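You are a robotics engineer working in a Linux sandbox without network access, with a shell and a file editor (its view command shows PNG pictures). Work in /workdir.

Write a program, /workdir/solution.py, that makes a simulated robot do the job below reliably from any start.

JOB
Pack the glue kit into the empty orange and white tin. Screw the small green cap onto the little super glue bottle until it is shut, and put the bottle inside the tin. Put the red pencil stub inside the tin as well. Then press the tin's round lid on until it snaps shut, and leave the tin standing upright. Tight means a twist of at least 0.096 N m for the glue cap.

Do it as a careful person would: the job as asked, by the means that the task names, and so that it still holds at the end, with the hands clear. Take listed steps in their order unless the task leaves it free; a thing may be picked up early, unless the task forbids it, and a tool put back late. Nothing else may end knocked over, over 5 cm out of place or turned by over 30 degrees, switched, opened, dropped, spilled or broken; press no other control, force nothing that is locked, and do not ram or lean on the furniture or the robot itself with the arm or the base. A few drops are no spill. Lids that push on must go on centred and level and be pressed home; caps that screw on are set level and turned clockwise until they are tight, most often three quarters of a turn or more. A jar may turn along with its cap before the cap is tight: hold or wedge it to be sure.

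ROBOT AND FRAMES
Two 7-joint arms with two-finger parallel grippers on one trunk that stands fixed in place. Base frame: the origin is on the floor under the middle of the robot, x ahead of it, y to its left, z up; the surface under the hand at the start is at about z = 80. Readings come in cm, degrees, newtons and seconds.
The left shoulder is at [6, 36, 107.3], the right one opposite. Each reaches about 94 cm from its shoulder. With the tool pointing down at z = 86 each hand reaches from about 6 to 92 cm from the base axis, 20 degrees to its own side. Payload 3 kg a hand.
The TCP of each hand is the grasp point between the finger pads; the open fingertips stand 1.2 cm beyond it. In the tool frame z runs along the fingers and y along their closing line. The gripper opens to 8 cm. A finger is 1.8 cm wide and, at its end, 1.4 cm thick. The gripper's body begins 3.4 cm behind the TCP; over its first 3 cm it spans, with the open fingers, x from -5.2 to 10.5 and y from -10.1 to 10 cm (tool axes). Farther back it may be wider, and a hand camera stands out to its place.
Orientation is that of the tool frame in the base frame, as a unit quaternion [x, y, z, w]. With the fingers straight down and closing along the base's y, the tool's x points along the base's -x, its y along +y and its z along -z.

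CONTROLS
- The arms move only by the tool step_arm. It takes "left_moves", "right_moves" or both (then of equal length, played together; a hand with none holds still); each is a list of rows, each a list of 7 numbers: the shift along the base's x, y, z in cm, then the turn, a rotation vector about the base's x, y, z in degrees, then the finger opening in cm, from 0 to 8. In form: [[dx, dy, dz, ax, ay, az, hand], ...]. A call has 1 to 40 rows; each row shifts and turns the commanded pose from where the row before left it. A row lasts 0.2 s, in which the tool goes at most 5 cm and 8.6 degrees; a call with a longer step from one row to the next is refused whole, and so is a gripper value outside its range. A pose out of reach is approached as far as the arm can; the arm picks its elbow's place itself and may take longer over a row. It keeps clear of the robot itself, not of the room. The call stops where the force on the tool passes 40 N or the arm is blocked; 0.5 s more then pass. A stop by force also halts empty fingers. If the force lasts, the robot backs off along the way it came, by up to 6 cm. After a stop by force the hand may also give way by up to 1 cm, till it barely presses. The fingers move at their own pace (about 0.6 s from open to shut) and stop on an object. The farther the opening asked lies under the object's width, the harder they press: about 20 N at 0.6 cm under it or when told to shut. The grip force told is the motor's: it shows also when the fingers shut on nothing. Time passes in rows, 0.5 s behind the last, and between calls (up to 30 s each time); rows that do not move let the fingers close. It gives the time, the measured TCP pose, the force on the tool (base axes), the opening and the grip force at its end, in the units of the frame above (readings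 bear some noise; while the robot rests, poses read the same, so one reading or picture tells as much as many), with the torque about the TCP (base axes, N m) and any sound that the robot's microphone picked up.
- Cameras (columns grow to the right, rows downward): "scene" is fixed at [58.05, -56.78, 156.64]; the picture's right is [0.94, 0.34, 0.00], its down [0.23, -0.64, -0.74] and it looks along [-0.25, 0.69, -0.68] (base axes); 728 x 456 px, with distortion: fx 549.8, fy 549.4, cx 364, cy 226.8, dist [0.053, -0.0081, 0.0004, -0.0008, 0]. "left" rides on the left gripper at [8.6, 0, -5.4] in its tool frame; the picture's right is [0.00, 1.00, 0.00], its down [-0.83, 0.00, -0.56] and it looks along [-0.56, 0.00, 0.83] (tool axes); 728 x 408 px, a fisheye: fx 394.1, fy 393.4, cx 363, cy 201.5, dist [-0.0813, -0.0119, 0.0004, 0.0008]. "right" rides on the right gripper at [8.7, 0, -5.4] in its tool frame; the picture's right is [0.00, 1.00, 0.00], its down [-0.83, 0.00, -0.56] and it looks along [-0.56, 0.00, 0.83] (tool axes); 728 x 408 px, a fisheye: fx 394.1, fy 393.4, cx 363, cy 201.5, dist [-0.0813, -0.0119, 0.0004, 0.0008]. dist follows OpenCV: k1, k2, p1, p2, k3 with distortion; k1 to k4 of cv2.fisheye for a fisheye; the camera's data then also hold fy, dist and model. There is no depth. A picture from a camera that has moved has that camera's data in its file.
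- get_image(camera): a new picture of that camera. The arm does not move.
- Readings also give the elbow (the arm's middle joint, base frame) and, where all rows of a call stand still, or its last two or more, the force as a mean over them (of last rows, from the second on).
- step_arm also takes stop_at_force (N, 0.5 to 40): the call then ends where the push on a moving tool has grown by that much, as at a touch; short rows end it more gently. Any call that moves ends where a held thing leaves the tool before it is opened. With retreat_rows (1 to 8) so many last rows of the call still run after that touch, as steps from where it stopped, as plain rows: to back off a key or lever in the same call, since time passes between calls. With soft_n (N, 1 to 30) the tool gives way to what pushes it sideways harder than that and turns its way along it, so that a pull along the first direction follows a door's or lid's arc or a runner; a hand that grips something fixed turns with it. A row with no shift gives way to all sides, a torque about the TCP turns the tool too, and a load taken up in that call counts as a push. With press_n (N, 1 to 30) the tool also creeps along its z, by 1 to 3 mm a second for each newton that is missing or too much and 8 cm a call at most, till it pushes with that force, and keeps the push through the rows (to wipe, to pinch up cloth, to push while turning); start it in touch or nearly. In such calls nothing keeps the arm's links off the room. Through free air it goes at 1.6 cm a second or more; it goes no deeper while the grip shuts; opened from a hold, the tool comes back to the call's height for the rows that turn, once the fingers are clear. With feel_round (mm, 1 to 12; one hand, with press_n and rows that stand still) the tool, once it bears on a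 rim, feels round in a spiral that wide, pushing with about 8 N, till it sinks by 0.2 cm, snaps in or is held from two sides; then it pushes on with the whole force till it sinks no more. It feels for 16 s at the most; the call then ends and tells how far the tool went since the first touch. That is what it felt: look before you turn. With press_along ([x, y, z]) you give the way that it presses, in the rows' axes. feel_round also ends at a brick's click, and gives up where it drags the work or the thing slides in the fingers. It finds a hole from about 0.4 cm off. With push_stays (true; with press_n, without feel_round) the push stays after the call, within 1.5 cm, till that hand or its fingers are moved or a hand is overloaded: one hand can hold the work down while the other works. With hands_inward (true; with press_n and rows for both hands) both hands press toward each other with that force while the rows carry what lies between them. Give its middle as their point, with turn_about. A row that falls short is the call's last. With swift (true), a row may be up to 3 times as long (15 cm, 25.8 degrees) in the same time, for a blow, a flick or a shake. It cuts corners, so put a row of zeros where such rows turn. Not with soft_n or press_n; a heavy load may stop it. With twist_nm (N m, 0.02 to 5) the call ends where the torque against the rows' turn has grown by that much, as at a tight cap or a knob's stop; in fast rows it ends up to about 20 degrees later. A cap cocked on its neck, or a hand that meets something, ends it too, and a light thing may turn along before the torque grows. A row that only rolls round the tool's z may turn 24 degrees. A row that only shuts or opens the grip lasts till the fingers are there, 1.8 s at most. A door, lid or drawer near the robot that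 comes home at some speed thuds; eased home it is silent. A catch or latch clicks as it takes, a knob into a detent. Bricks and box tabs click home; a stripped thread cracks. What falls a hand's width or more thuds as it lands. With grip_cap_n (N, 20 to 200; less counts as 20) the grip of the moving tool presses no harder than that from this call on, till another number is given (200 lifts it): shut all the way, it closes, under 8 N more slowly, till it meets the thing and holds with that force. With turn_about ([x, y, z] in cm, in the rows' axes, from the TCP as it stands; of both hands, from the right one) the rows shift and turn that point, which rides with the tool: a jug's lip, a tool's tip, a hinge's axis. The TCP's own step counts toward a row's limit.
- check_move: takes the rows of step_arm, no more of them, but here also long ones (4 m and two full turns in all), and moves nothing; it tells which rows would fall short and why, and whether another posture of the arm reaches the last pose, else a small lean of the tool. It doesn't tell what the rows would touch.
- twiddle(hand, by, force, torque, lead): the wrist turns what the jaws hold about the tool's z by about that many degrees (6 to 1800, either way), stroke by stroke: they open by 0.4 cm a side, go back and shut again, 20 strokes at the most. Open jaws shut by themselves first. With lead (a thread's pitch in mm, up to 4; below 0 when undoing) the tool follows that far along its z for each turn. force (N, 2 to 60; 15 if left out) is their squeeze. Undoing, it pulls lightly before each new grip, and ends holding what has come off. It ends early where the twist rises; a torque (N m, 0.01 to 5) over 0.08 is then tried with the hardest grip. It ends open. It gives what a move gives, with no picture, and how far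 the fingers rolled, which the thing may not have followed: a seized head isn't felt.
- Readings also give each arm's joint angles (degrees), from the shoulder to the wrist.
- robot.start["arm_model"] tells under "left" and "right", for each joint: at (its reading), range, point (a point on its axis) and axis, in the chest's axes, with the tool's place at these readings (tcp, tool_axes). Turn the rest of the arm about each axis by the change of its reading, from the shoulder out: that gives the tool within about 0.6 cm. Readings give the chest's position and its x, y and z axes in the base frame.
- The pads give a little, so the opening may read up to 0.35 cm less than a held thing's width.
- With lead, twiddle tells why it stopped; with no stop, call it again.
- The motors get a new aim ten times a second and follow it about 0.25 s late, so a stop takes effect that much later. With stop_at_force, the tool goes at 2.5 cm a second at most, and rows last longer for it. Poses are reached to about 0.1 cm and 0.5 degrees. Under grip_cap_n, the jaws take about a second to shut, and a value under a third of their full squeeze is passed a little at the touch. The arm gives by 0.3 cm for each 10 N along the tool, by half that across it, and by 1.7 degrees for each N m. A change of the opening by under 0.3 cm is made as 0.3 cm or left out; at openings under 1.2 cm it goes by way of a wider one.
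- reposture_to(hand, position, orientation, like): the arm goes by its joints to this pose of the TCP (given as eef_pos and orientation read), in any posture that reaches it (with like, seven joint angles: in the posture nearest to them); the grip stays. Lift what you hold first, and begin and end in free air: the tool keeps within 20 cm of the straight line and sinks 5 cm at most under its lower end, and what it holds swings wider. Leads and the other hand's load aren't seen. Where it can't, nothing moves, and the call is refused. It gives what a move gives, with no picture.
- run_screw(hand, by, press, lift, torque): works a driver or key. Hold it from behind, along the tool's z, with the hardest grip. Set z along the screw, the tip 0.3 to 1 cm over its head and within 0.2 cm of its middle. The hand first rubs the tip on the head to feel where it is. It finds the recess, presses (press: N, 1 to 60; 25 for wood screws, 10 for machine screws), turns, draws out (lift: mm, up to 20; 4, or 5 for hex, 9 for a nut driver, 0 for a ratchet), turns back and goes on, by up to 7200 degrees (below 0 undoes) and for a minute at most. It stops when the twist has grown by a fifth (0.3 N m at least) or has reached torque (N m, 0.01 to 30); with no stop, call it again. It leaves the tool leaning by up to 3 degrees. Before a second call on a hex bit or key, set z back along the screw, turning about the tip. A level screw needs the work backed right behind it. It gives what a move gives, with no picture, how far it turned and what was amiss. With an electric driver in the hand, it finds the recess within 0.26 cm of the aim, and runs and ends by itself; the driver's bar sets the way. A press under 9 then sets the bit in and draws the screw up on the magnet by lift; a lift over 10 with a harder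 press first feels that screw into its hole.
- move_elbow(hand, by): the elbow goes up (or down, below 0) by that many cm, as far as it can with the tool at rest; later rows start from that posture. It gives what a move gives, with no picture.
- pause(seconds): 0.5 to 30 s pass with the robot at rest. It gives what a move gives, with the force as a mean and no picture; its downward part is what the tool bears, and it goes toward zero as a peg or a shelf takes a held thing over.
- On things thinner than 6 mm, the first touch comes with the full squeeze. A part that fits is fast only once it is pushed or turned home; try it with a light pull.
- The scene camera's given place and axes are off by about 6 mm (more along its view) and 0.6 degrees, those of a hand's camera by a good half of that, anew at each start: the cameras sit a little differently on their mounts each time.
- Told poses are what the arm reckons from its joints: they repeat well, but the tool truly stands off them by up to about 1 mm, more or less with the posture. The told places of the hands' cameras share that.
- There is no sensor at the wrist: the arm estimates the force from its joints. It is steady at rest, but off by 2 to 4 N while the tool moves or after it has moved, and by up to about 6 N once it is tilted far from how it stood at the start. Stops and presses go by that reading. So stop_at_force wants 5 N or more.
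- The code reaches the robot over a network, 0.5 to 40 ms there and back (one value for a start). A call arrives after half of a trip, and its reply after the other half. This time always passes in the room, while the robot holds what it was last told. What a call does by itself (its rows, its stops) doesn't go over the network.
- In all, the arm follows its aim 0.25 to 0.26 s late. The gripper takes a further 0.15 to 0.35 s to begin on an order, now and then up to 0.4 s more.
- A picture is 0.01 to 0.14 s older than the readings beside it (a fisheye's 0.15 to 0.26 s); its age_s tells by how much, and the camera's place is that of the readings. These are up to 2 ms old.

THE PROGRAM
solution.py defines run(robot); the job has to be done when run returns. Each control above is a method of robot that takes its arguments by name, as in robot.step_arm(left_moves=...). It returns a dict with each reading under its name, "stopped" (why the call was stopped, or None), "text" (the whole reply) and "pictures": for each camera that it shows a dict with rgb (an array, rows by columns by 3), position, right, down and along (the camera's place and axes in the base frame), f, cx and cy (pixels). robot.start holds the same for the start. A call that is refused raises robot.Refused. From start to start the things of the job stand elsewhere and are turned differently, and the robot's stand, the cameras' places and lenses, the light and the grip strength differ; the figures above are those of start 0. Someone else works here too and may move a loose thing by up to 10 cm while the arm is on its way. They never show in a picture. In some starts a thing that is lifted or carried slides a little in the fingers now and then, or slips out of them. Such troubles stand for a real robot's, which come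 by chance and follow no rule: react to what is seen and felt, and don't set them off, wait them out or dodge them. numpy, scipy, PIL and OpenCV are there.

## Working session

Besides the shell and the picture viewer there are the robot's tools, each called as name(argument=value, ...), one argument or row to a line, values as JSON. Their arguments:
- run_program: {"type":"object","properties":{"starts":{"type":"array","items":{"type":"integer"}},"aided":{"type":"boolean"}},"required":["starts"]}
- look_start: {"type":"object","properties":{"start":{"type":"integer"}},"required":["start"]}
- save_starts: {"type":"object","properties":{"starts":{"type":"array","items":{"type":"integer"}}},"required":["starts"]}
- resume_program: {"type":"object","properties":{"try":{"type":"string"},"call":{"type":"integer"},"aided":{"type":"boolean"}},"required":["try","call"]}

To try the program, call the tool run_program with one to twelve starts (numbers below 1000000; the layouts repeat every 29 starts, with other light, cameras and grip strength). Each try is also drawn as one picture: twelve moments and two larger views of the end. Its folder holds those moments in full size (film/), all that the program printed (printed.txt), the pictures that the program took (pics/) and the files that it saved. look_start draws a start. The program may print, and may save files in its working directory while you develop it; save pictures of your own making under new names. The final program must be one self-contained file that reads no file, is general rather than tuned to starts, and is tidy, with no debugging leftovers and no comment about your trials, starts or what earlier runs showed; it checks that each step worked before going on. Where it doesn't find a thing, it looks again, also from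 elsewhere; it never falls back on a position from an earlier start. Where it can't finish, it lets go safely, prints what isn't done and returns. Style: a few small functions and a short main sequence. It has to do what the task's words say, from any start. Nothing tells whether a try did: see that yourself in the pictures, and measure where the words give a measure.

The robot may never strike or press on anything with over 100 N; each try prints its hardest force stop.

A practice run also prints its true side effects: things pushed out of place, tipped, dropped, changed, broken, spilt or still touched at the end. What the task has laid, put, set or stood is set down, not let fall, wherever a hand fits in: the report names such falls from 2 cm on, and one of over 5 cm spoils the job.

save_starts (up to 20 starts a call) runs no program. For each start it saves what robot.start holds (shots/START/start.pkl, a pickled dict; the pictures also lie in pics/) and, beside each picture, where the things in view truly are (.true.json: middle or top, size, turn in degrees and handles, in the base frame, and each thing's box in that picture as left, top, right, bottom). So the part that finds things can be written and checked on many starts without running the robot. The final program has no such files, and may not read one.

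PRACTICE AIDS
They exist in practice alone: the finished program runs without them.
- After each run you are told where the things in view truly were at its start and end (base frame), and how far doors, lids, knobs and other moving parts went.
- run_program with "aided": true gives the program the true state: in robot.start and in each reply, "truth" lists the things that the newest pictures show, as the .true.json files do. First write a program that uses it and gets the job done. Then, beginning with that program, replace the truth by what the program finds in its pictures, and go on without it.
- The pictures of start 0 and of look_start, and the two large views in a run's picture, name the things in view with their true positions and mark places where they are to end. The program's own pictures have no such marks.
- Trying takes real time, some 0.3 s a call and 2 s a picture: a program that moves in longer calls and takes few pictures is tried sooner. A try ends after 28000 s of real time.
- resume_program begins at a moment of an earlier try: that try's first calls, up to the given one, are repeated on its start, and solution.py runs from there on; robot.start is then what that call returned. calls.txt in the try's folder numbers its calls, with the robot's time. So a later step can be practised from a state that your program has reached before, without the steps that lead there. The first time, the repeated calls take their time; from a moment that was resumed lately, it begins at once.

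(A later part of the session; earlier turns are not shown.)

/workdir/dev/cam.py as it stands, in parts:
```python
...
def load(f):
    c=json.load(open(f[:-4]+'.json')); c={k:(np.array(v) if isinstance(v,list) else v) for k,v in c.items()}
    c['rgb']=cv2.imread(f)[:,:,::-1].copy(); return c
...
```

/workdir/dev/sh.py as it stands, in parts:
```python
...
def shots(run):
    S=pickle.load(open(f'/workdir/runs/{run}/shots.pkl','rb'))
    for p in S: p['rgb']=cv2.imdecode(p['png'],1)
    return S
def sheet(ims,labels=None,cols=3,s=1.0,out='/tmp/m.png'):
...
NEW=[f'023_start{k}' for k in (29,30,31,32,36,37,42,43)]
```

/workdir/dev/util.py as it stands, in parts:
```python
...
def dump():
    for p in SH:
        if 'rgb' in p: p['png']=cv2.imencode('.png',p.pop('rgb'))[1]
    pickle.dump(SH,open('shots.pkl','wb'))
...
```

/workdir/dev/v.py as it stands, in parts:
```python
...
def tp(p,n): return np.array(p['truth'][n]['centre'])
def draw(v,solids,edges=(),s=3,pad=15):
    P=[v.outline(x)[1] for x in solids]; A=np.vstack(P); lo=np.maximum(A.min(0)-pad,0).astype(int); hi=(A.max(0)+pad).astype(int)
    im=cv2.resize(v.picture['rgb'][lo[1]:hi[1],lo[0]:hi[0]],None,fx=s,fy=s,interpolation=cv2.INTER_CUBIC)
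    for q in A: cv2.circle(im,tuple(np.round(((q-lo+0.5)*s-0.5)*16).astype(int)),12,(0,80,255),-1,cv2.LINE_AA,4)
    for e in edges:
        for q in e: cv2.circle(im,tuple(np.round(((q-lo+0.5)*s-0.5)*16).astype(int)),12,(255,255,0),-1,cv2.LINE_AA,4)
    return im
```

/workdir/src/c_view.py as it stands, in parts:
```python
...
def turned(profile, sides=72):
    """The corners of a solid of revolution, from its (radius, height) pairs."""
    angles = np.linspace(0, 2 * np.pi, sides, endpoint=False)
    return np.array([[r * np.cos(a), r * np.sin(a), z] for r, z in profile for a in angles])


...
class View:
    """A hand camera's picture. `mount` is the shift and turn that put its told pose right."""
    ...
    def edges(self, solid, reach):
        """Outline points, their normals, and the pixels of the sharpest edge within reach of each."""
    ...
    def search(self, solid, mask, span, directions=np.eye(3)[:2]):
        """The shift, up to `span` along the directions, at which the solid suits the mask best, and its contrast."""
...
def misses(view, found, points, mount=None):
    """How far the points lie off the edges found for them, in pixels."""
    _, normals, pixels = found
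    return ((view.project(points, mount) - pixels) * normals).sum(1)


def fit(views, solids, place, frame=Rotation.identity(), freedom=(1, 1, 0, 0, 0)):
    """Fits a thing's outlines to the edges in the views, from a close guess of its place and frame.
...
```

```bash
cd /workdir; cat dev/util.py dev/p2.py; cat dev/sh.py dev/v.py dev/t2.py; ls runs; nproc
```

```text
import pickle, os
_log=open('log.txt','w')
def log(*a):
    _log.write(' '.join(str(np.round(x,3).tolist()) if isinstance(x,np.ndarray) else (f'{x:.3f}' if isinstance(x,float) else str(x)) for x in a)+'\n'); _log.flush()
N={'cap':'glue cap','bottle':'super glue bottle','tin':'wood varnish tin','lid':'lid','pencil':'pencil stub'}
TR={}; SH=[]
def shoot(a,cam,tag):
    if a.state['t']!=getattr(a,'tshot',-1): a.call('pause',seconds=0.5)
    rep=a.call('get_image',camera=cam); tr={t['name']:t for t in rep.get('truth',[])}; TR.update(tr)
    p=dict(rep['pictures'][cam]); p['tag']=tag; p['truth']={k:TR.get(v) for k,v in N.items()}; p['seen']=[k for k,v in N.items() if v in tr]; p['cam']=cam
    if cam!='scene': p['tcp']=a.place(cam); p['quat']=a.state[cam+'_orientation']; p['width']=a.width(cam)
    a.tshot=a.state['t']; SH.append(p); return p
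def T(n): return np.array(TR[N[n]]['centre'])
def tr(a,n,tag=''):
    t=TR[N[n]]; log(a.state['t'],tag,n,t['centre'],'yaw',t['yaw'],'tilt',t['tilt'],t['foot_top_z'])
def dump():
    for p in SH:
        if 'rgb' in p: p['png']=cv2.imencode('.png',p.pop('rgb'))[1]
    pickle.dump(SH,open('shots.pkl','wb'))
def resume(robot):
    if 'arm_model' not in robot.start: robot.start['arm_model']={h:{'point':[[6,36*SIDE[h],0]]} for h in HANDS}
    return Arms(robot)
def look(a,h,n,z,yaw,over=TRAVEL,tag=None):
    for i in range(4):
        p=T(n)
        if dist(a.place(h),p)>3: a.travel(h,at(p,z),yaw,over=over)
        else: a.move(h,at(p,z),yaw,0.0)
        shoot(a,h,tag or n)
        if dist(T(n),p)<0.3: return T(n)
        log(a.state['t'],'MOVED',n,p,T(n),'tcp',a.place(h))
BOXES=[(-2.2,2.2,10.3,3.3),(-3.2,3.2,10.3,5.0),(-5.4,0,1.8,4.4),(0,11.1,2.5,4.9),(-1,1,4.5,-1.2)]
def clearance(p,yaw,obst):
    x=-heading(yaw); y=heading(yaw+90); c=99
    for q,r,top in obst:
        u,v=(q[:2]-p[:2])@x,abs((q[:2]-p[:2])@y)
        for x0,x1,yy,z in BOXES:
            if p[2]+z<top+0.4: c=min(c,np.hypot(max(x0-u,u-x1,0),max(v-yy,0))-r)
    return c
def best_yaw(a,h,p,obst,yaws):
    Y=[a.wrist_yaw(h,p,y) for y in yaws]; Y=[y for y in Y if y is not None]
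    return max(Y,key=lambda y:min(clearance(p,y,obst),3)-0.002*abs(y-a.outward(h,p)))
def move_tin(a,to):
    t=T('tin'); h='left' if dist(t,a.shoulder['left'])<dist(t,a.shoulder['right']) else 'right'; a.park(OTHER[h])
    a.opening[h]=4; t=look(a,h,'tin',99,0.0); off=np.array([0,SIDE[h]*5.0,0])
    a.move(h,at(t+off,94)); shoot(a,h,'tin near'); a.move(h,at(t+off,91.4),speed=0.5,stop_at_force=10); a.grip(h,0); a.move(h,at(t+off,92.1),speed=0.5); log('tin w',a.width(h))
    a.move(h,at(to+off[:2],92.1),speed=1.2); log('tin w',a.width(h)); a.move(h,at(to+off[:2],91.4),speed=0.3); a.grip(h,4); a.rise(h,99); shoot(a,h,'tin'); tr(a,'tin',f'tin moved to {to}')
def make_room(a):
    t=T('tin')[:2]; block=np.array(TR['sanding block']['centre'])
    def ok(p):
        ob=[(p,5.3,91.7)]
        return (dist(p,T('bottle'))>17 and max(clearance(at(T('pencil'),81.4),TR[N['pencil']]['yaw']+k,ob) for k in (0,180))>1.2 and all(clearance(at(T('lid')[:2]+[0,s*11.6],81.3),0,ob)>1.2 for s in (1,-1))
          and dist(p,T('cap'))>12.2 and (dist(p,block)>12.5 or dist(p,t)==0) and dist(p,T('pencil'))>9 and 37<p[0]<66 and all(a.reaches(h,p+[0,SIDE[h]*8],2) for h in HANDS))
    C=sorted([t+np.array([dx,dy]) for dx in range(-20,21) for dy in range(-20,21)],key=lambda p:dist(p,t))
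    for p in C:
        if ok(p) and all(dist(t+s*(p-t),T(n))>7.5 for s in np.linspace(0,1,10) for n in ('bottle','cap')):
            if dist(p,t)>0: move_tin(a,p)
            return
    log('NO ROOM')
def held(a,h,n,tag):
    shoot(a,h,tag); t=TR[N[n]]; d=a.rotation(h).inv().apply(np.array(t['centre'])-a.place(h))
    log(a.state['t'],tag,n,'in hand',np.round(d,2),'tilt',t['tilt'],'w',a.width(h),'z',t['foot_top_z'],a.sounds); a.sounds=''
    return d
def survey(a):
    for h in HANDS: a.rise(h,105)
    a.move_all({h:(np.array([53,SIDE[h]*19,121.0]),0.0,-22.0) for h in HANDS})
    for c in ('left','right'): shoot(a,c,'survey')
def glue(a):
    h='left'; o='right'; a.park(o); a.opening[h]=4
    for dy,lat in ((45,5),(-45,-5),(-135,0)):
        y=a.outward(h,T('cap'))+dy; a.travel(h,at(T('cap')[:2]+heading(y+90)*lat,95),y,over=95); shoot(a,h,'cap')
    ob=[(T('tin'),5.3,91.7),(T('bottle'),1.3,85.3),(T('bottle'),0.6,87.8)]
    yaw=best_yaw(a,h,at(T('cap'),82.8),ob,range(0,360,10)); log('cap clearance',clearance(at(T('cap'),82.8),yaw,ob))
    look(a,h,'cap',94,yaw); p=look(a,h,'cap',86,yaw)
    a.move(h,at(p,82.8),speed=1); a.settle(h,at(p,82.8),yaw); shoot(a,h,'cap'); log('cap grip',a.grip(h,0),a.state[h+'_grip_force']); held(a,h,'cap','cap gripped')
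    a.rise(h,96); held(a,h,'cap','cap lifted')
    if not a.holds(h,1.6): raise Trouble('cap lost')
    y0=a.outward(h,T('bottle'))
    look(a,h,'bottle',92.5,y0-90,over=96,tag='bottle'); look(a,h,'bottle',92,y0,over=96,tag='bottle')
    p=look(a,h,'bottle',91.6,y0+90,over=96); d=held(a,h,'cap','cap carried')
    if not a.holds(h,1.6): raise Trouble('cap lost')
    yaw=y0+90
    for k,(u,v) in enumerate([(0,0),(.07,0),(-.07,0),(0,.07),(0,-.07),(.12,.06),(-.12,-.06),(.06,-.12),(-.06,.12)]):
        q=p[:2]-attitude(yaw).apply([d[0]*(abs(d[0])>0.08)+u,d[1]*0+v,0])[:2]
        if k==0: a.settle(h,at(q,91.6),yaw)
        a.move(h,at(q,87.9+d[2]),speed=0.8); a.settle(h,at(q,87.9+d[2]),yaw)
        if k==0: shoot(a,h,'cap over')
        a.touch(h,86.4+d[2]); shoot(a,h,'cap on'); z=TR[N['cap']]['foot_top_z'][0]; log('peck',k,a.place(h),z); 
        if z<85.65: break
        a.move(h,at(q,87.9+d[2]),speed=0.8); shoot(a,h,'cap hung'); p=T('bottle')
    else: raise Trouble('not engaged')
    q=a.place(h); a.move(h,q+[0,0,1.5],speed=0.5); shoot(a,h,'cap engaged'); a.move(h,q,speed=0.3)
    a.roll(h,270,12,press_n=6); shoot(a,h,'screwed'); q=a.place(h)
    a.grip(h,3.5); a.roll(h,-180); a.move(h,q,speed=0.5); a.grip(h,0); a.roll(h,90,12,press_n=6); shoot(a,h,'screwed'); r1=(TR[N['cap']]['yaw']-TR[N['bottle']]['yaw'])%360
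    a.roll(h,40,12,press_n=6); shoot(a,h,'screwed');  r2=(TR[N['cap']]['yaw']-TR[N['bottle']]['yaw'])%360; log('rel',r1,r2)
    a.rise(h,101,speed=3); held(a,h,'bottle','bottle lifted')
    if not a.holds(h,1.6): raise Trouble('bottle lost')
    S=np.array([np.clip(p[0],45,58),np.clip(p[1],-5,18),102.0]); zA=attitude(-90,45).apply(UP); zB=attitude(90,45).apply(UP); a.opening[o]=7
    a.move_all({h:(S,-90.0,45.0),o:(S+zA*5.8-zB*10,90.0,45.0)}); d=held(a,h,'bottle','V'); shoot(a,o,'V other')
    if not a.holds(h,1.6): raise Trouble('bottle lost')
    a.move(o,T('bottle')+zA*1.5,speed=2); log('body grip',a.grip(o,0)); tq=lambda k:float(np.array(a.state[k+'_ft_torque'])@zA)
    t0=tq(o),tq(h); r1=(TR[N['cap']]['yaw']-TR[N['bottle']]['yaw'])%360
    for i in range(3):
        a.play({h:[[0,0,0,*(zA*4),0]]*5},grip_cap_n=30); log('twist',tq(o)-t0[0],tq(h)-t0[1],a.state[h+'_grip_force'],a.state[h+'_force'])
    shoot(a,h,'tight'); log('rel',r1,(TR[N['cap']]['yaw']-TR[N['bottle']]['yaw'])%360,a.sounds)
    a.grip(h,3); log('released',tq(o)-t0[0]); a.roll(h,-60); a.play({h:[[0,0,0,0,0,0,0]]},grip_cap_n=200); a.opening[h]=0
    a.grip(o,7); a.move(o,S+zA*5.8-zB*12); a.move(h,S,-45.0,0.0); a.park(o); held(a,h,'bottle','bottle upright')
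    t=look(a,h,'tin',102,-45.0,over=102); d=held(a,h,'bottle','bottle over tin')
    if not a.holds(h,1.6): raise Trouble('bottle lost')
    spot=t[:2]+heading(-45)*1.0
    a.move(h,at(spot,89.8),speed=2); log('down',a.touch(h,87.9),a.place(h)); a.grip(h,2.2); a.rise(h,102); shoot(a,h,'inside'); tr(a,'bottle','in tin')
    a.move(h,at(t[:2]+heading(-45)*5,100)); shoot(a,h,'inside')
def pencil(a):
    p=T('pencil'); h=min(HANDS,key=lambda h:max(dist(p,a.shoulder[h]),dist(T('tin'),a.shoulder[h]))); a.park(OTHER[h]); a.opening[h]=3
    ob=[(T('tin'),5.3,91.7)]
    yaw=best_yaw(a,h,at(p,81.4),ob,[TR[N['pencil']]['yaw']+k for k in (0,180)])
    look(a,h,'pencil',94,yaw); p=look(a,h,'pencil',85,yaw); a.move(h,at(p,81.4),speed=0.8); log('pencil grip',a.grip(h,0))
    a.rise(h,97); held(a,h,'pencil','pencil lifted')
    if not a.holds(h,0.7): raise Trouble('pencil lost')
    yaw=45.0; t=look(a,h,'tin',98,yaw); held(a,h,'pencil','pencil over tin')
    if not a.holds(h,0.7): raise Trouble('pencil lost')
    a.move(h,at(t[:2]-heading(-45)*0.9,89.9),speed=2); a.grip(h,1.6); a.rise(h,100)
    for y in (45.0,-45.0):
        a.move(h,at(t[:2]+heading(y)*5,100),y); shoot(a,h,'inside')
    tr(a,'pencil','in tin'); tr(a,'bottle')
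def lid(a):
    a.park('left'); a.opening['right']=8; h='right'
    for dy,lat in ((135,0),(45,5),(-45,-5)):
        y=a.outward(h,T('lid'))+dy; a.travel(h,at(T('lid')[:2]+heading(y+90)*lat,95),y,over=95); shoot(a,h,'lid')
    p=look(a,h,'lid',94,0.0)
    a.opening['left']=8; u=np.array([0,1.0,0]); 
    def pair(p,z,d,**kw): return a.move_all({h:(at(p,z)+SIDE[h]*u*d,0.0,0.0) for h in HANDS},**kw)
    a.move('right',at(p,100)-u*14,0.0); pair(p,100,14); pair(p,84,11.6)
    for h in HANDS: shoot(a,h,'lid between')
    if dist(T('tin'),p)<17: raise Trouble('tin near')
    if dist(T('lid'),p)>0.3: log('lid MOVED'); p=T('lid'); pair(p,84,11.6)
    pair(p,81.9,11.6,speed=1)
    for h in HANDS: a.touch(h,80.6); log('table',a.place(h))
    a.play({h:[[0,0,0.04,0,0,0,8]] for h in HANDS})
    g=dist(a.place('left'),a.place('right'))
    a.play({h:[[0,-SIDE[h]*(g-20.55)/2/8,0,0,0,0,8]]*8+[[0,0,0,0,0,0,8]]*2 for h in HANDS})
    mid=lambda:(a.place('left')+a.place('right'))/2
    def st(tag,pic=True):
        for h in HANDS[:2*pic]: shoot(a,h,tag)
        log(a.state['t'],tag,'w',a.width('left'),a.width('right'),'gap',dist(a.place('left'),a.place('right')),a.state['left_force'],a.state['right_force'],'rel',T('lid')-mid(),TR['lid']['tilt'],a.sounds)
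    def carry(d,sp):
        n=int(np.ceil(np.linalg.norm(d)/sp)); a.play({h:[[*(d/n),0,0,0,8]]*n for h in HANDS})
    st('lid squeezed',False)
    carry(at(mid(),95.5)-mid(),1.5); st('lid up')
    if T('lid')[2]<90: raise Trouble('lid lost')
    carry(at(T('tin'),95.5)-mid(),1.5); st('lid over')
    if T('lid')[2]<90: raise Trouble('lid lost')
    carry(at(T('tin'),93.8)-mid(),1.0); st('lid near')
    if T('lid')[2]<90: raise Trouble('lid lost')
    carry(at(T('tin')-T('lid')+mid(),93.1)-mid(),0.25); p=mid()
    a.play({h:[[0,SIDE[h]*0.4,0,0,0,0,8]]*5 for h in HANDS}); pair(p,100,14); h='right' if p[1]<0 else 'left'; a.park(OTHER[h])
    a.opening[h]=0; p=look(a,h,'tin',100,0.0,tag='lid laid'); tr(a,'lid','laid'); tr(a,'tin'); a.move(h,at(p,93.8),speed=2); a.move(h,at(p,92.3),speed=0.05,stop_at_force=26); log('pressed',a.place(h),a.sounds); a.rise(h,100); shoot(a,h,'shut'); tr(a,'lid'); a.park(h)
def run(robot):
    a=Arms(robot); TR.update({t['name']:t for t in robot.start['truth']})
    try:
        for h in HANDS: a.opening[h]=8
        survey(a)
        for step in (make_room,glue,pencil,lid):
            try: step(a)
            except Trouble as e:
                log(a.state['t'],'TROUBLE',e,a.sounds,a.place('left'),a.width('left'),a.place('right'),a.width('right'))
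                for h in HANDS: shoot(a,h,'trouble')
                a.call('pause',seconds=3); survey(a)
                for n in N: tr(a,n,'now')
    except Exception as e: log('ERROR',repr(e))
    finally: dump()
import pickle, cv2, numpy as np, glob, sys
def shots(run):
    S=pickle.load(open(f'/workdir/runs/{run}/shots.pkl','rb'))
    for p in S: p['rgb']=cv2.imdecode(p['png'],1)
    return S
def sheet(ims,labels=None,cols=3,s=1.0,out='/tmp/m.png'):
    ims=[cv2.resize(i,None,fx=s,fy=s,interpolation=cv2.INTER_AREA if s<1 else cv2.INTER_CUBIC) if s!=1 else i.copy() for i in ims]
    ims=[np.dstack([i]*3) if i.ndim==2 else i for i in ims]
    w=max(i.shape[1] for i in ims);h=max(i.shape[0] for i in ims)
    M=np.zeros((h*((len(ims)+cols-1)//cols),w*cols,3),np.uint8)
    for k,i in enumerate(ims):
        i=np.ascontiguousarray(i.astype(np.uint8))
        if labels: cv2.putText(i,str(labels[k]),(3,13),0,0.45,(0,0,0),3);cv2.putText(i,str(labels[k]),(3,13),0,0.45,(255,255,0),1)
        M[k//cols*h:k//cols*h+i.shape[0],k%cols*w:k%cols*w+i.shape[1]]=i
    cv2.imwrite(out,M[:,:,::-1])
if __name__=='__main__':
    S=shots(sys.argv[1]); idx=range(len(S)) if len(sys.argv)<3 or sys.argv[2]=='all' else eval(sys.argv[2])
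    sheet([S[i]['rgb'] for i in idx],[f"{i} {S[i]['tag']} {S[i]['cam']}" for i in idx],int(sys.argv[3]) if len(sys.argv)>3 else 4,float(sys.argv[4]) if len(sys.argv)>4 else 0.5)
RUNS=['015_start0','015_start1','015_start2','018_start3','018_start4']+[f'022_start{k}' for k in range(5,15)]
NEW=[f'023_start{k}' for k in (29,30,31,32,36,37,42,43)]
import sys; sys.path.insert(0,'/workdir/dev')
from sh import *
exec(open('/workdir/src/a_head.py').read()); exec(open('/workdir/src/c_view.py').read())
def tp(p,n): return np.array(p['truth'][n]['centre'])
def draw(v,solids,edges=(),s=3,pad=15):
    P=[v.outline(x)[1] for x in solids]; A=np.vstack(P); lo=np.maximum(A.min(0)-pad,0).astype(int); hi=(A.max(0)+pad).astype(int)
    im=cv2.resize(v.picture['rgb'][lo[1]:hi[1],lo[0]:hi[0]],None,fx=s,fy=s,interpolation=cv2.INTER_CUBIC)
    for q in A: cv2.circle(im,tuple(np.round(((q-lo+0.5)*s-0.5)*16).astype(int)),12,(0,80,255),-1,cv2.LINE_AA,4)
    for e in edges:
        for q in e: cv2.circle(im,tuple(np.round(((q-lo+0.5)*s-0.5)*16).astype(int)),12,(255,255,0),-1,cv2.LINE_AA,4)
    return im
from v import *
CAP=turned([(.81,0),(.81,2.71),(.77,2.75)])
DOT=turned([(1.75,0.3)])
green=lambda v:np.clip(-v.hue*2,0,1)
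MM={}
for r in NEW:
    S=shots(r); MM[r]={}
    P=[p for p in S if p['tag']=='cap']
    m=np.zeros(6); V=[View(p,m) for p in P]; c=tp(P[0],'cap'); c[2]=80
    pl=[c+v.search(CAP+c,green(v),2.0)[0] for v in V]
    e,xy=calibrate(V[:3],CAP,pl[:3]); m3=m.copy()
    e3=[np.round(fit([v],[CAP],c+v.search(CAP+c,green(v),1.0)[0])[0]-at(xy,80),2)[:2].tolist() for v in V[3:]]
    m[:]=0; e,xy=calibrate(V,CAP,pl); MM[r]['left']=m.copy()
    print(r[-2:],np.round(m,2),np.round(m3-m,2),np.round(xy-c[:2],2),np.round(max(e),2),e3)
    P=[p for p in S if p['tag']=='lid']
    if not P: continue
    m=np.zeros(6); V=[View(p,m) for p in P]; c=tp(P[0],'lid'); c[2]=80
    pl=[c+v.search(DOT+c,np.clip(1-v.grey,0,1),2.0)[0] for v in V]
    e,xy=calibrate(V,DOT,pl); MM[r]['right']=m.copy()
    print('   lid',np.round(m,2),np.round(xy-c[:2],2),np.round(e,2))
    if r[-2:] in('30','42'): globals().setdefault('ims',[]).extend([draw(v,[DOT+at(xy,80),turned([(5.25,0),(5.25,.35)])+at(xy,80)],s=2) for v in V])
pickle.dump(MM,open('/tmp/mm.pkl','wb'))
sheet(ims,None,4)
002_start0
003_start5
004_start5
005_start5
006_start5
007_start5
008_start0
009_start0
010_start0
011_start0
012_start0
013_start0
014_start0
015_start0
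015_start1
015_start2
016_start2
017_start2
018_start3
018_start4
019_start4
020_start4
021_start4
022_start10
022_start11
022_start12
022_start13
022_start14
022_start5
022_start6
022_start7
022_start8
022_start9
023_start29
023_start30
023_start31
023_start32
023_start36
023_start37
023_start42
023_start43
2
```

```bash
cd /workdir/dev; cat > t3.py <<'E'
from v import *
ims=[];L=[]
for r in ['023_start30','023_start42','023_start31']:
    S=shots(r)
    for p in S:
        if p['tag']=='survey' or p['tag']=='lid': ims.append(p['rgb']); L.append(r+p['tag']+p['cam'])
sheet(ims[:12],L,3,0.7)
E
python3 t3.py
```

```text
(no output)
```

View /tmp/m.png

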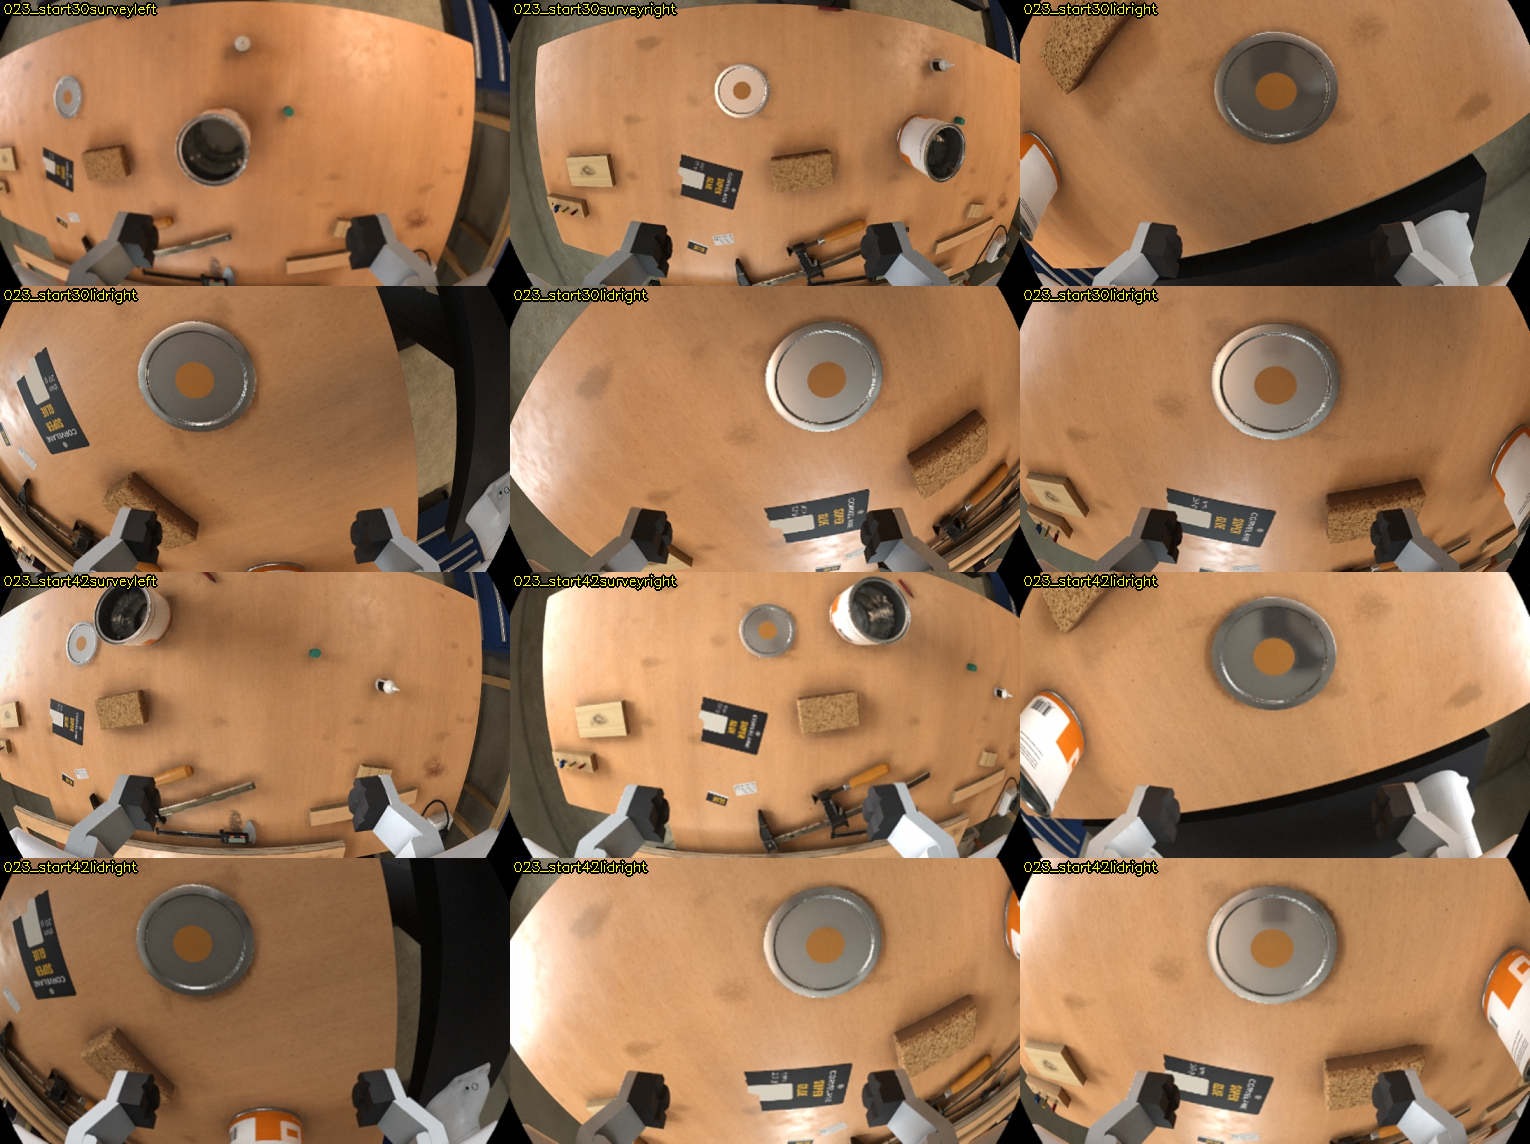

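```bash
cd /workdir/dev; cat > t4.py <<'E'
from v import *
MM=pickle.load(open('/tmp/mm.pkl','rb'))
# joint fit of dot radius/height with right mounts free, true lid xy known
D=[]
for r in NEW:
    S=shots(r); P=[p for p in S if p['tag']=='lid']
    if not P: continue
    m=MM[r]['right'].copy(); c=tp(P[0],'lid'); print(r,c,P[0]['truth']['lid']); c[2]=80
    rec=[]
    for p in P:
        v=View(p,m); DOT=turned([(1.68,0.2)]); pl=c+v.search(DOT+c,np.clip(1-v.grey,0,1),1.0)[0]
        f=v.edges(DOT+pl,3.0); u=(f[0]-pl)[:,:2]; u/=np.linalg.norm(u,axis=1)[:,None]
        rec.append((v,f,u))
    D.append((r,c,rec))
def res(x):
    R,Z=x[:2]; out=[]
    for k,(r,c,rec) in enumerate(D):
        m=x[2+8*k:8+8*k]; d=x[8+8*k:10+8*k]
        for v,f,u in rec: out.append(misses(v,f,np.c_[u*R+c[:2]+d,np.full(len(u),80+Z)],m))
        out.append(np.tile(m/[0.45,0.45,0.45,0.3,0.3,0.3]*0.25,40)); out.append(np.tile(d/0.07*0.25,40))
    return np.concatenate(out)
x=np.r_[1.68,0.2,np.zeros(8*len(D))]
x=least_squares(res,x,loss='soft_l1',f_scale=0.6).x
print(x[:2]); print(np.round(x[2:].reshape(-1,8),2)); print(np.median(abs(res(x))))
for k,(r,c,rec) in enumerate(D): MM[r]['right']=x[2+8*k:8+8*k]
pickle.dump(MM,open('/tmp/mm2.pkl','wb'))
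ims=[]
for k in (1,5):
  r,c,rec=D[k]
  for v,f,u in rec[:3]:
    v.mount=MM[r]['right']; q=c+[*x[8+8*k:10+8*k],0]
    ims.append(draw(v,[turned([(x[0],x[1])])+q,turned([(5.25,0),(5.25,.35)])+q],s=2.5))
sheet(ims,None,3)
E
python3 t4.py
```

```text
023_start29 [ 48.  -18.   80.2] {'name': 'lid', 'centre': [48.0, -18.0, 80.2], 'size': [10.5, 10.5, 0.4], 'yaw': -90.0, 'tilt': 0, 'foot_top_z': [80.0, 80.3]}
023_start30 [ 48.  -23.   80.2] {'name': 'lid', 'centre': [48.0, -23.0, 80.2], 'size': [10.5, 10.5, 0.4], 'yaw': -90.0, 'tilt': 0, 'foot_top_z': [80.0, 80.3]}
023_start31 [ 53.  -28.   80.2] {'name': 'lid', 'centre': [53.0, -28.0, 80.2], 'size': [10.5, 10.5, 0.4], 'yaw': -90.0, 'tilt': 0, 'foot_top_z': [80.0, 80.3]}
023_start36 [ 48.  -28.   80.2] {'name': 'lid', 'centre': [48.0, -28.0, 80.2], 'size': [10.5, 10.5, 0.4], 'yaw': -90.0, 'tilt': 0, 'foot_top_z': [80.0, 80.3]}
023_start37 [ 53.  -23.   80.2] {'name': 'lid', 'centre': [53.0, -23.0, 80.2], 'size': [10.5, 10.5, 0.4], 'yaw': -90.0, 'tilt': 0, 'foot_top_z': [80.0, 80.3]}
023_start42 [ 43.  -18.   80.2] {'name': 'lid', 'centre': [43.0, -18.0, 80.2], 'size': [10.5, 10.5, 0.4], 'yaw': -90.0, 'tilt': 0, 'foot_top_z': [80.0, 80.3]}
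023_start43 [ 48.  -18.   80.2] {'name': 'lid', 'centre': [48.0, -18.0, 80.2], 'size': [10.5, 10.5, 0.4], 'yaw': -90.0, 'tilt': 0, 'foot_top_z': [80.0, 80.3]}
[1.61577543 0.04392161]
[[-0.02  0.93 -0.05  0.13 -0.09 -0.6   0.06  0.09]
 [-0.11 -0.4   0.27 -0.03 -0.13  0.23  0.03 -0.09]
 [ 0.09  0.1   0.15 -0.1  -0.13  0.15 -0.07 -0.08]
 [-0.09  0.27 -0.72  0.18  0.08  0.2   0.01 -0.11]
 [ 0.4   0.02  0.61  0.08  0.08  0.1   0.05  0.08]
 [ 0.02  0.06  0.45  0.13  0.22 -0.6  -0.1  -0.03]
 [-0.06  0.13  0.06  0.11  0.23 -0.07 -0.12  0.05]]
0.14706720096929343
```

View /tmp/m.png

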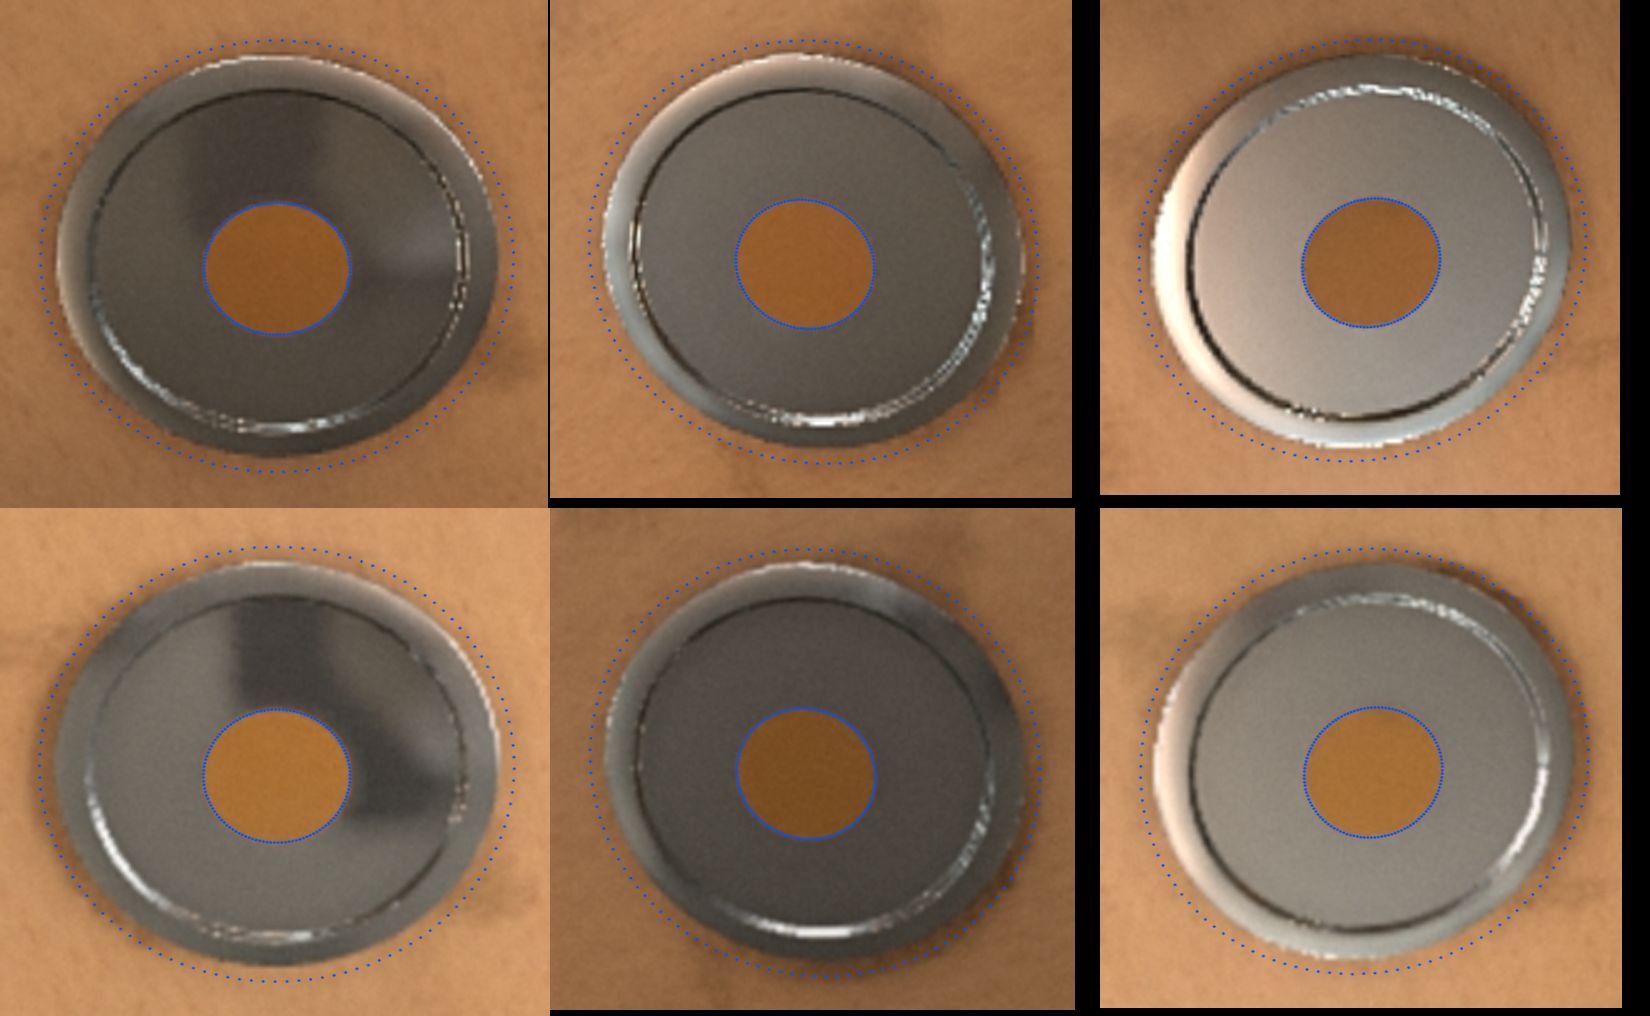

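```bash
cd /workdir/dev; cat > t5.py <<'E'
from v import *
MM=pickle.load(open('/tmp/mm2.pkl','rb'))
ims=[]
for r in ['023_start30','023_start42','023_start31']:
    S=shots(r); print([ (p['tag'],p['cam']) for p in S] if r[-2:]=='42' else '')
    for tag in ('tin','bottle over tin','pencil over tin','lid laid','shut'):
        P=[p for p in S if p['tag']==tag]
        if not P: continue
        p=P[-1]; v=View(p,MM[r][p['cam']]); c=tp(p,'tin'); c[2]=80
        ims.append(draw(v,[turned([(5.3,11.7)])+c,turned([(4.5,11.7)])+c],s=1.5))
sheet(ims[:12],None,4,0.8)
E
python3 t5.py
```

```text
[('survey', 'left'), ('survey', 'right'), ('tin', 'right'), ('tin near', 'right'), ('tin', 'right'), ('cap', 'left'), ('cap', 'left'), ('cap', 'left'), ('cap', 'left'), ('cap', 'left'), ('cap', 'left'), ('cap gripped', 'left'), ('cap lifted', 'left'), ('bottle', 'left'), ('bottle', 'left'), ('bottle', 'left'), ('cap carried', 'left'), ('cap over', 'left'), ('cap on', 'left'), ('cap hung', 'left'), ('cap on', 'left'), ('cap engaged', 'left'), ('screwed', 'left'), ('screwed', 'left'), ('screwed', 'left'), ('bottle lifted', 'left'), ('V', 'left'), ('V other', 'right'), ('tight', 'left'), ('bottle upright', 'left'), ('tin', 'left'), ('bottle over tin', 'left'), ('inside', 'left'), ('inside', 'left'), ('pencil', 'left'), ('pencil', 'left'), ('pencil lifted', 'left'), ('tin', 'left'), ('pencil over tin', 'left'), ('inside', 'left'), ('inside', 'left'), ('lid', 'right'), ('lid', 'right'), ('lid', 'right'), ('lid', 'right'), ('lid between', 'left'), ('lid between', 'right'), ('lid up', 'left'), ('lid up', 'right'), ('lid over', 'left'), ('lid over', 'right'), ('lid near', 'left'), ('lid near', 'right'), ('lid laid', 'left'), ('shut', 'left')]
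```

View /tmp/m.png

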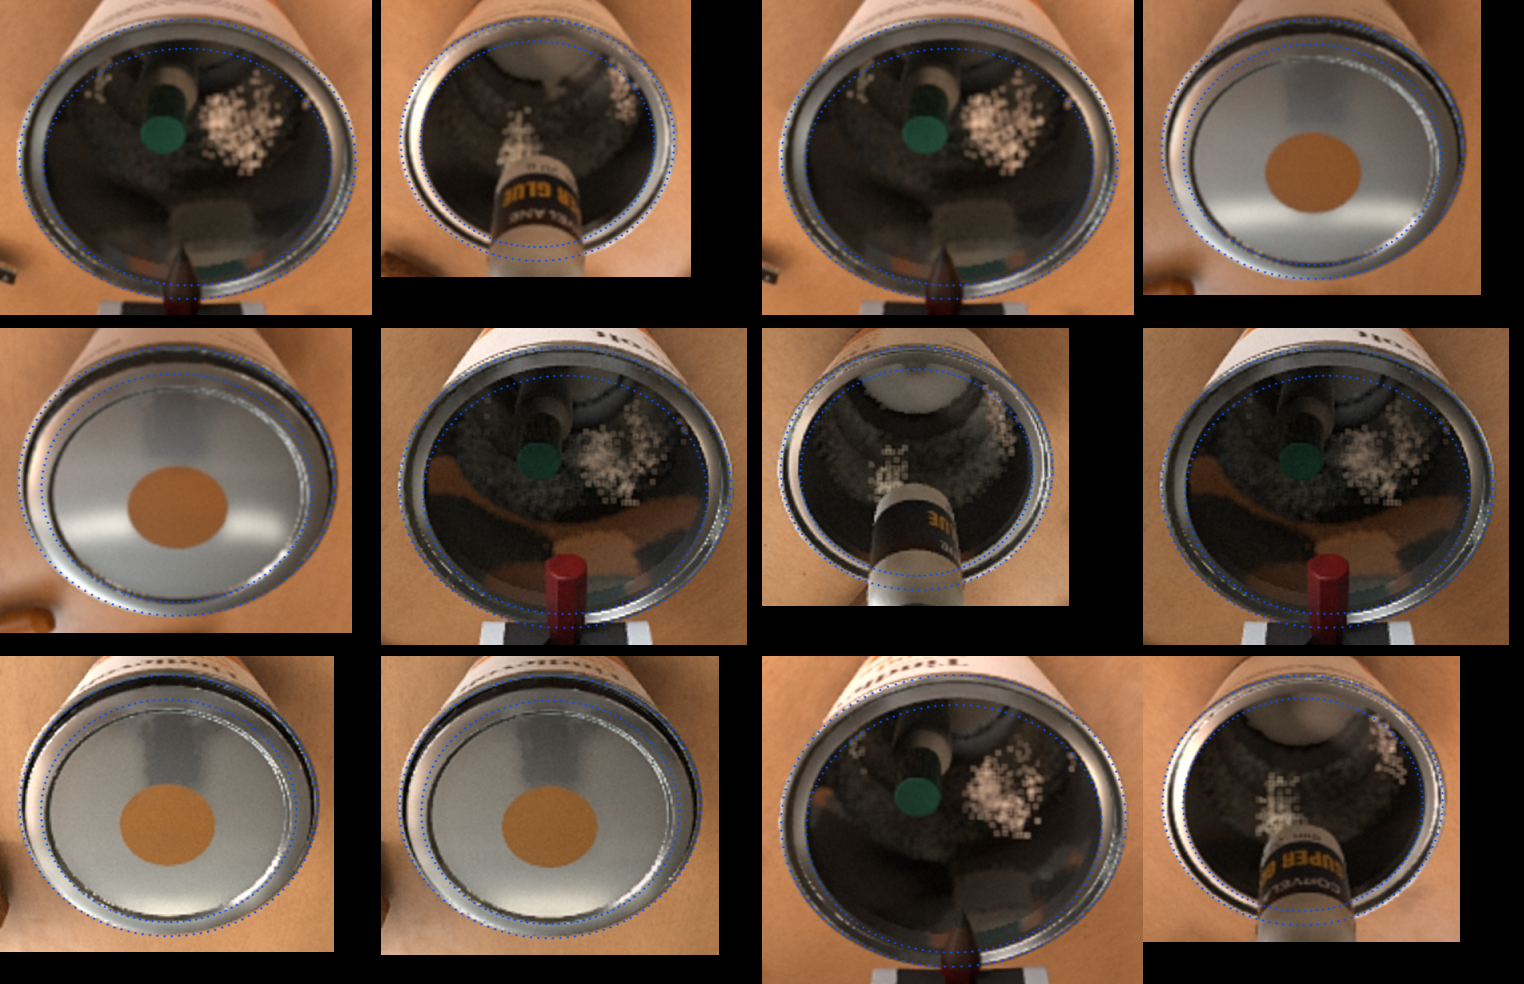

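```bash
cd /workdir/dev; cat > t6.py <<'E'
from v import *
MM=pickle.load(open('/tmp/mm2.pkl','rb'))
ims=[];L=[]
for r in ['023_start30','023_start42','023_start32']:
    S=shots(r)
    for tag in ('bottle','cap over','cap on'):
        P=[p for p in S if p['tag']==tag][:3 if tag=='bottle' else 1]
        for p in P:
            ims.append(p['rgb'][100:408,263:463]); L.append(r[-2:]+tag)
sheet(ims,L,8,1.0)
E
python3 t6.py
```

```text
(no output)
```

View /tmp/m.png

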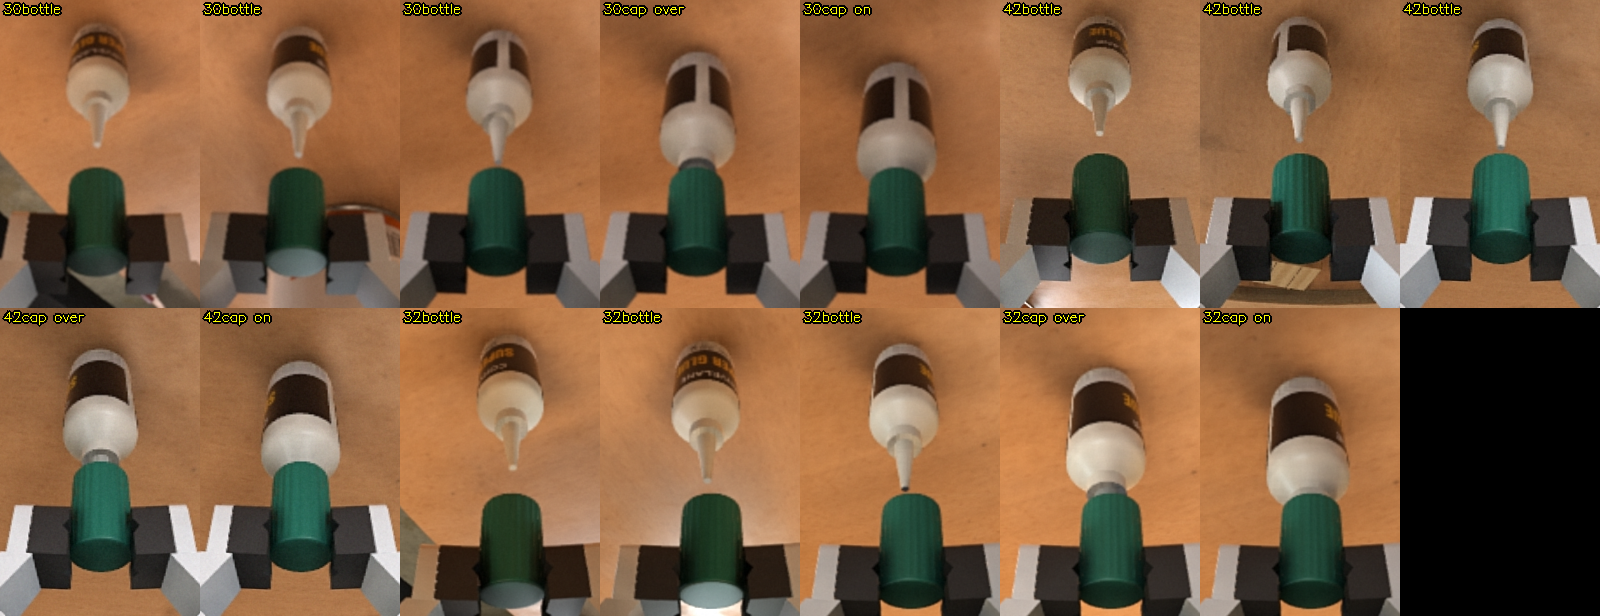

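```bash
cd /workdir/dev; cat > t7.py <<'E'
from v import *
MM=pickle.load(open('/tmp/mm2.pkl','rb'))
BODY=turned([(1.22,0),(1.3,0.12),(1.3,4.3),(1.15,4.75),(0.6,5.3)])
NOZ=turned([(0.38,6.0),(0.13,7.8)])
ims=[];L=[]
for r in ['023_start31','023_start42','023_start36']:
    S=shots(r); P=[p for p in S if p['tag']=='bottle'][:3]; V=[View(p,MM[r]['left']) for p in P]
    c=tp(P[0],'bottle'); c[2]=80
    q,f,sh=fit(V,[BODY,NOZ],c); print(r,q-c,sh,[np.round(fit([v],[BODY,NOZ],c)[0]-q,3)[:2] for v in V])
    for v in V[::2]: ims.append(draw(v,[BODY+q,NOZ+q],s=5,pad=8))
sheet(ims,None,6,0.75)
E
python3 t7.py
```

```text
023_start31 [0.03493449 0.00831731 0.        ] 0.3402777777777778 [array([-0.023, -0.024]), array([0.018, 0.002]), array([0.028, 0.036])]
023_start42 [-0.01121494 -0.03036838  0.        ] 0.4263888888888889 [array([-0.005, -0.015]), array([0.018, 0.001]), array([-0.008,  0.051])]
023_start36 [-0.0002997   0.00444596  0.        ] 0.4222222222222222 [array([ 0.004, -0.009]), array([ 0.039, -0.014]), array([-0.01 ,  0.021])]
```

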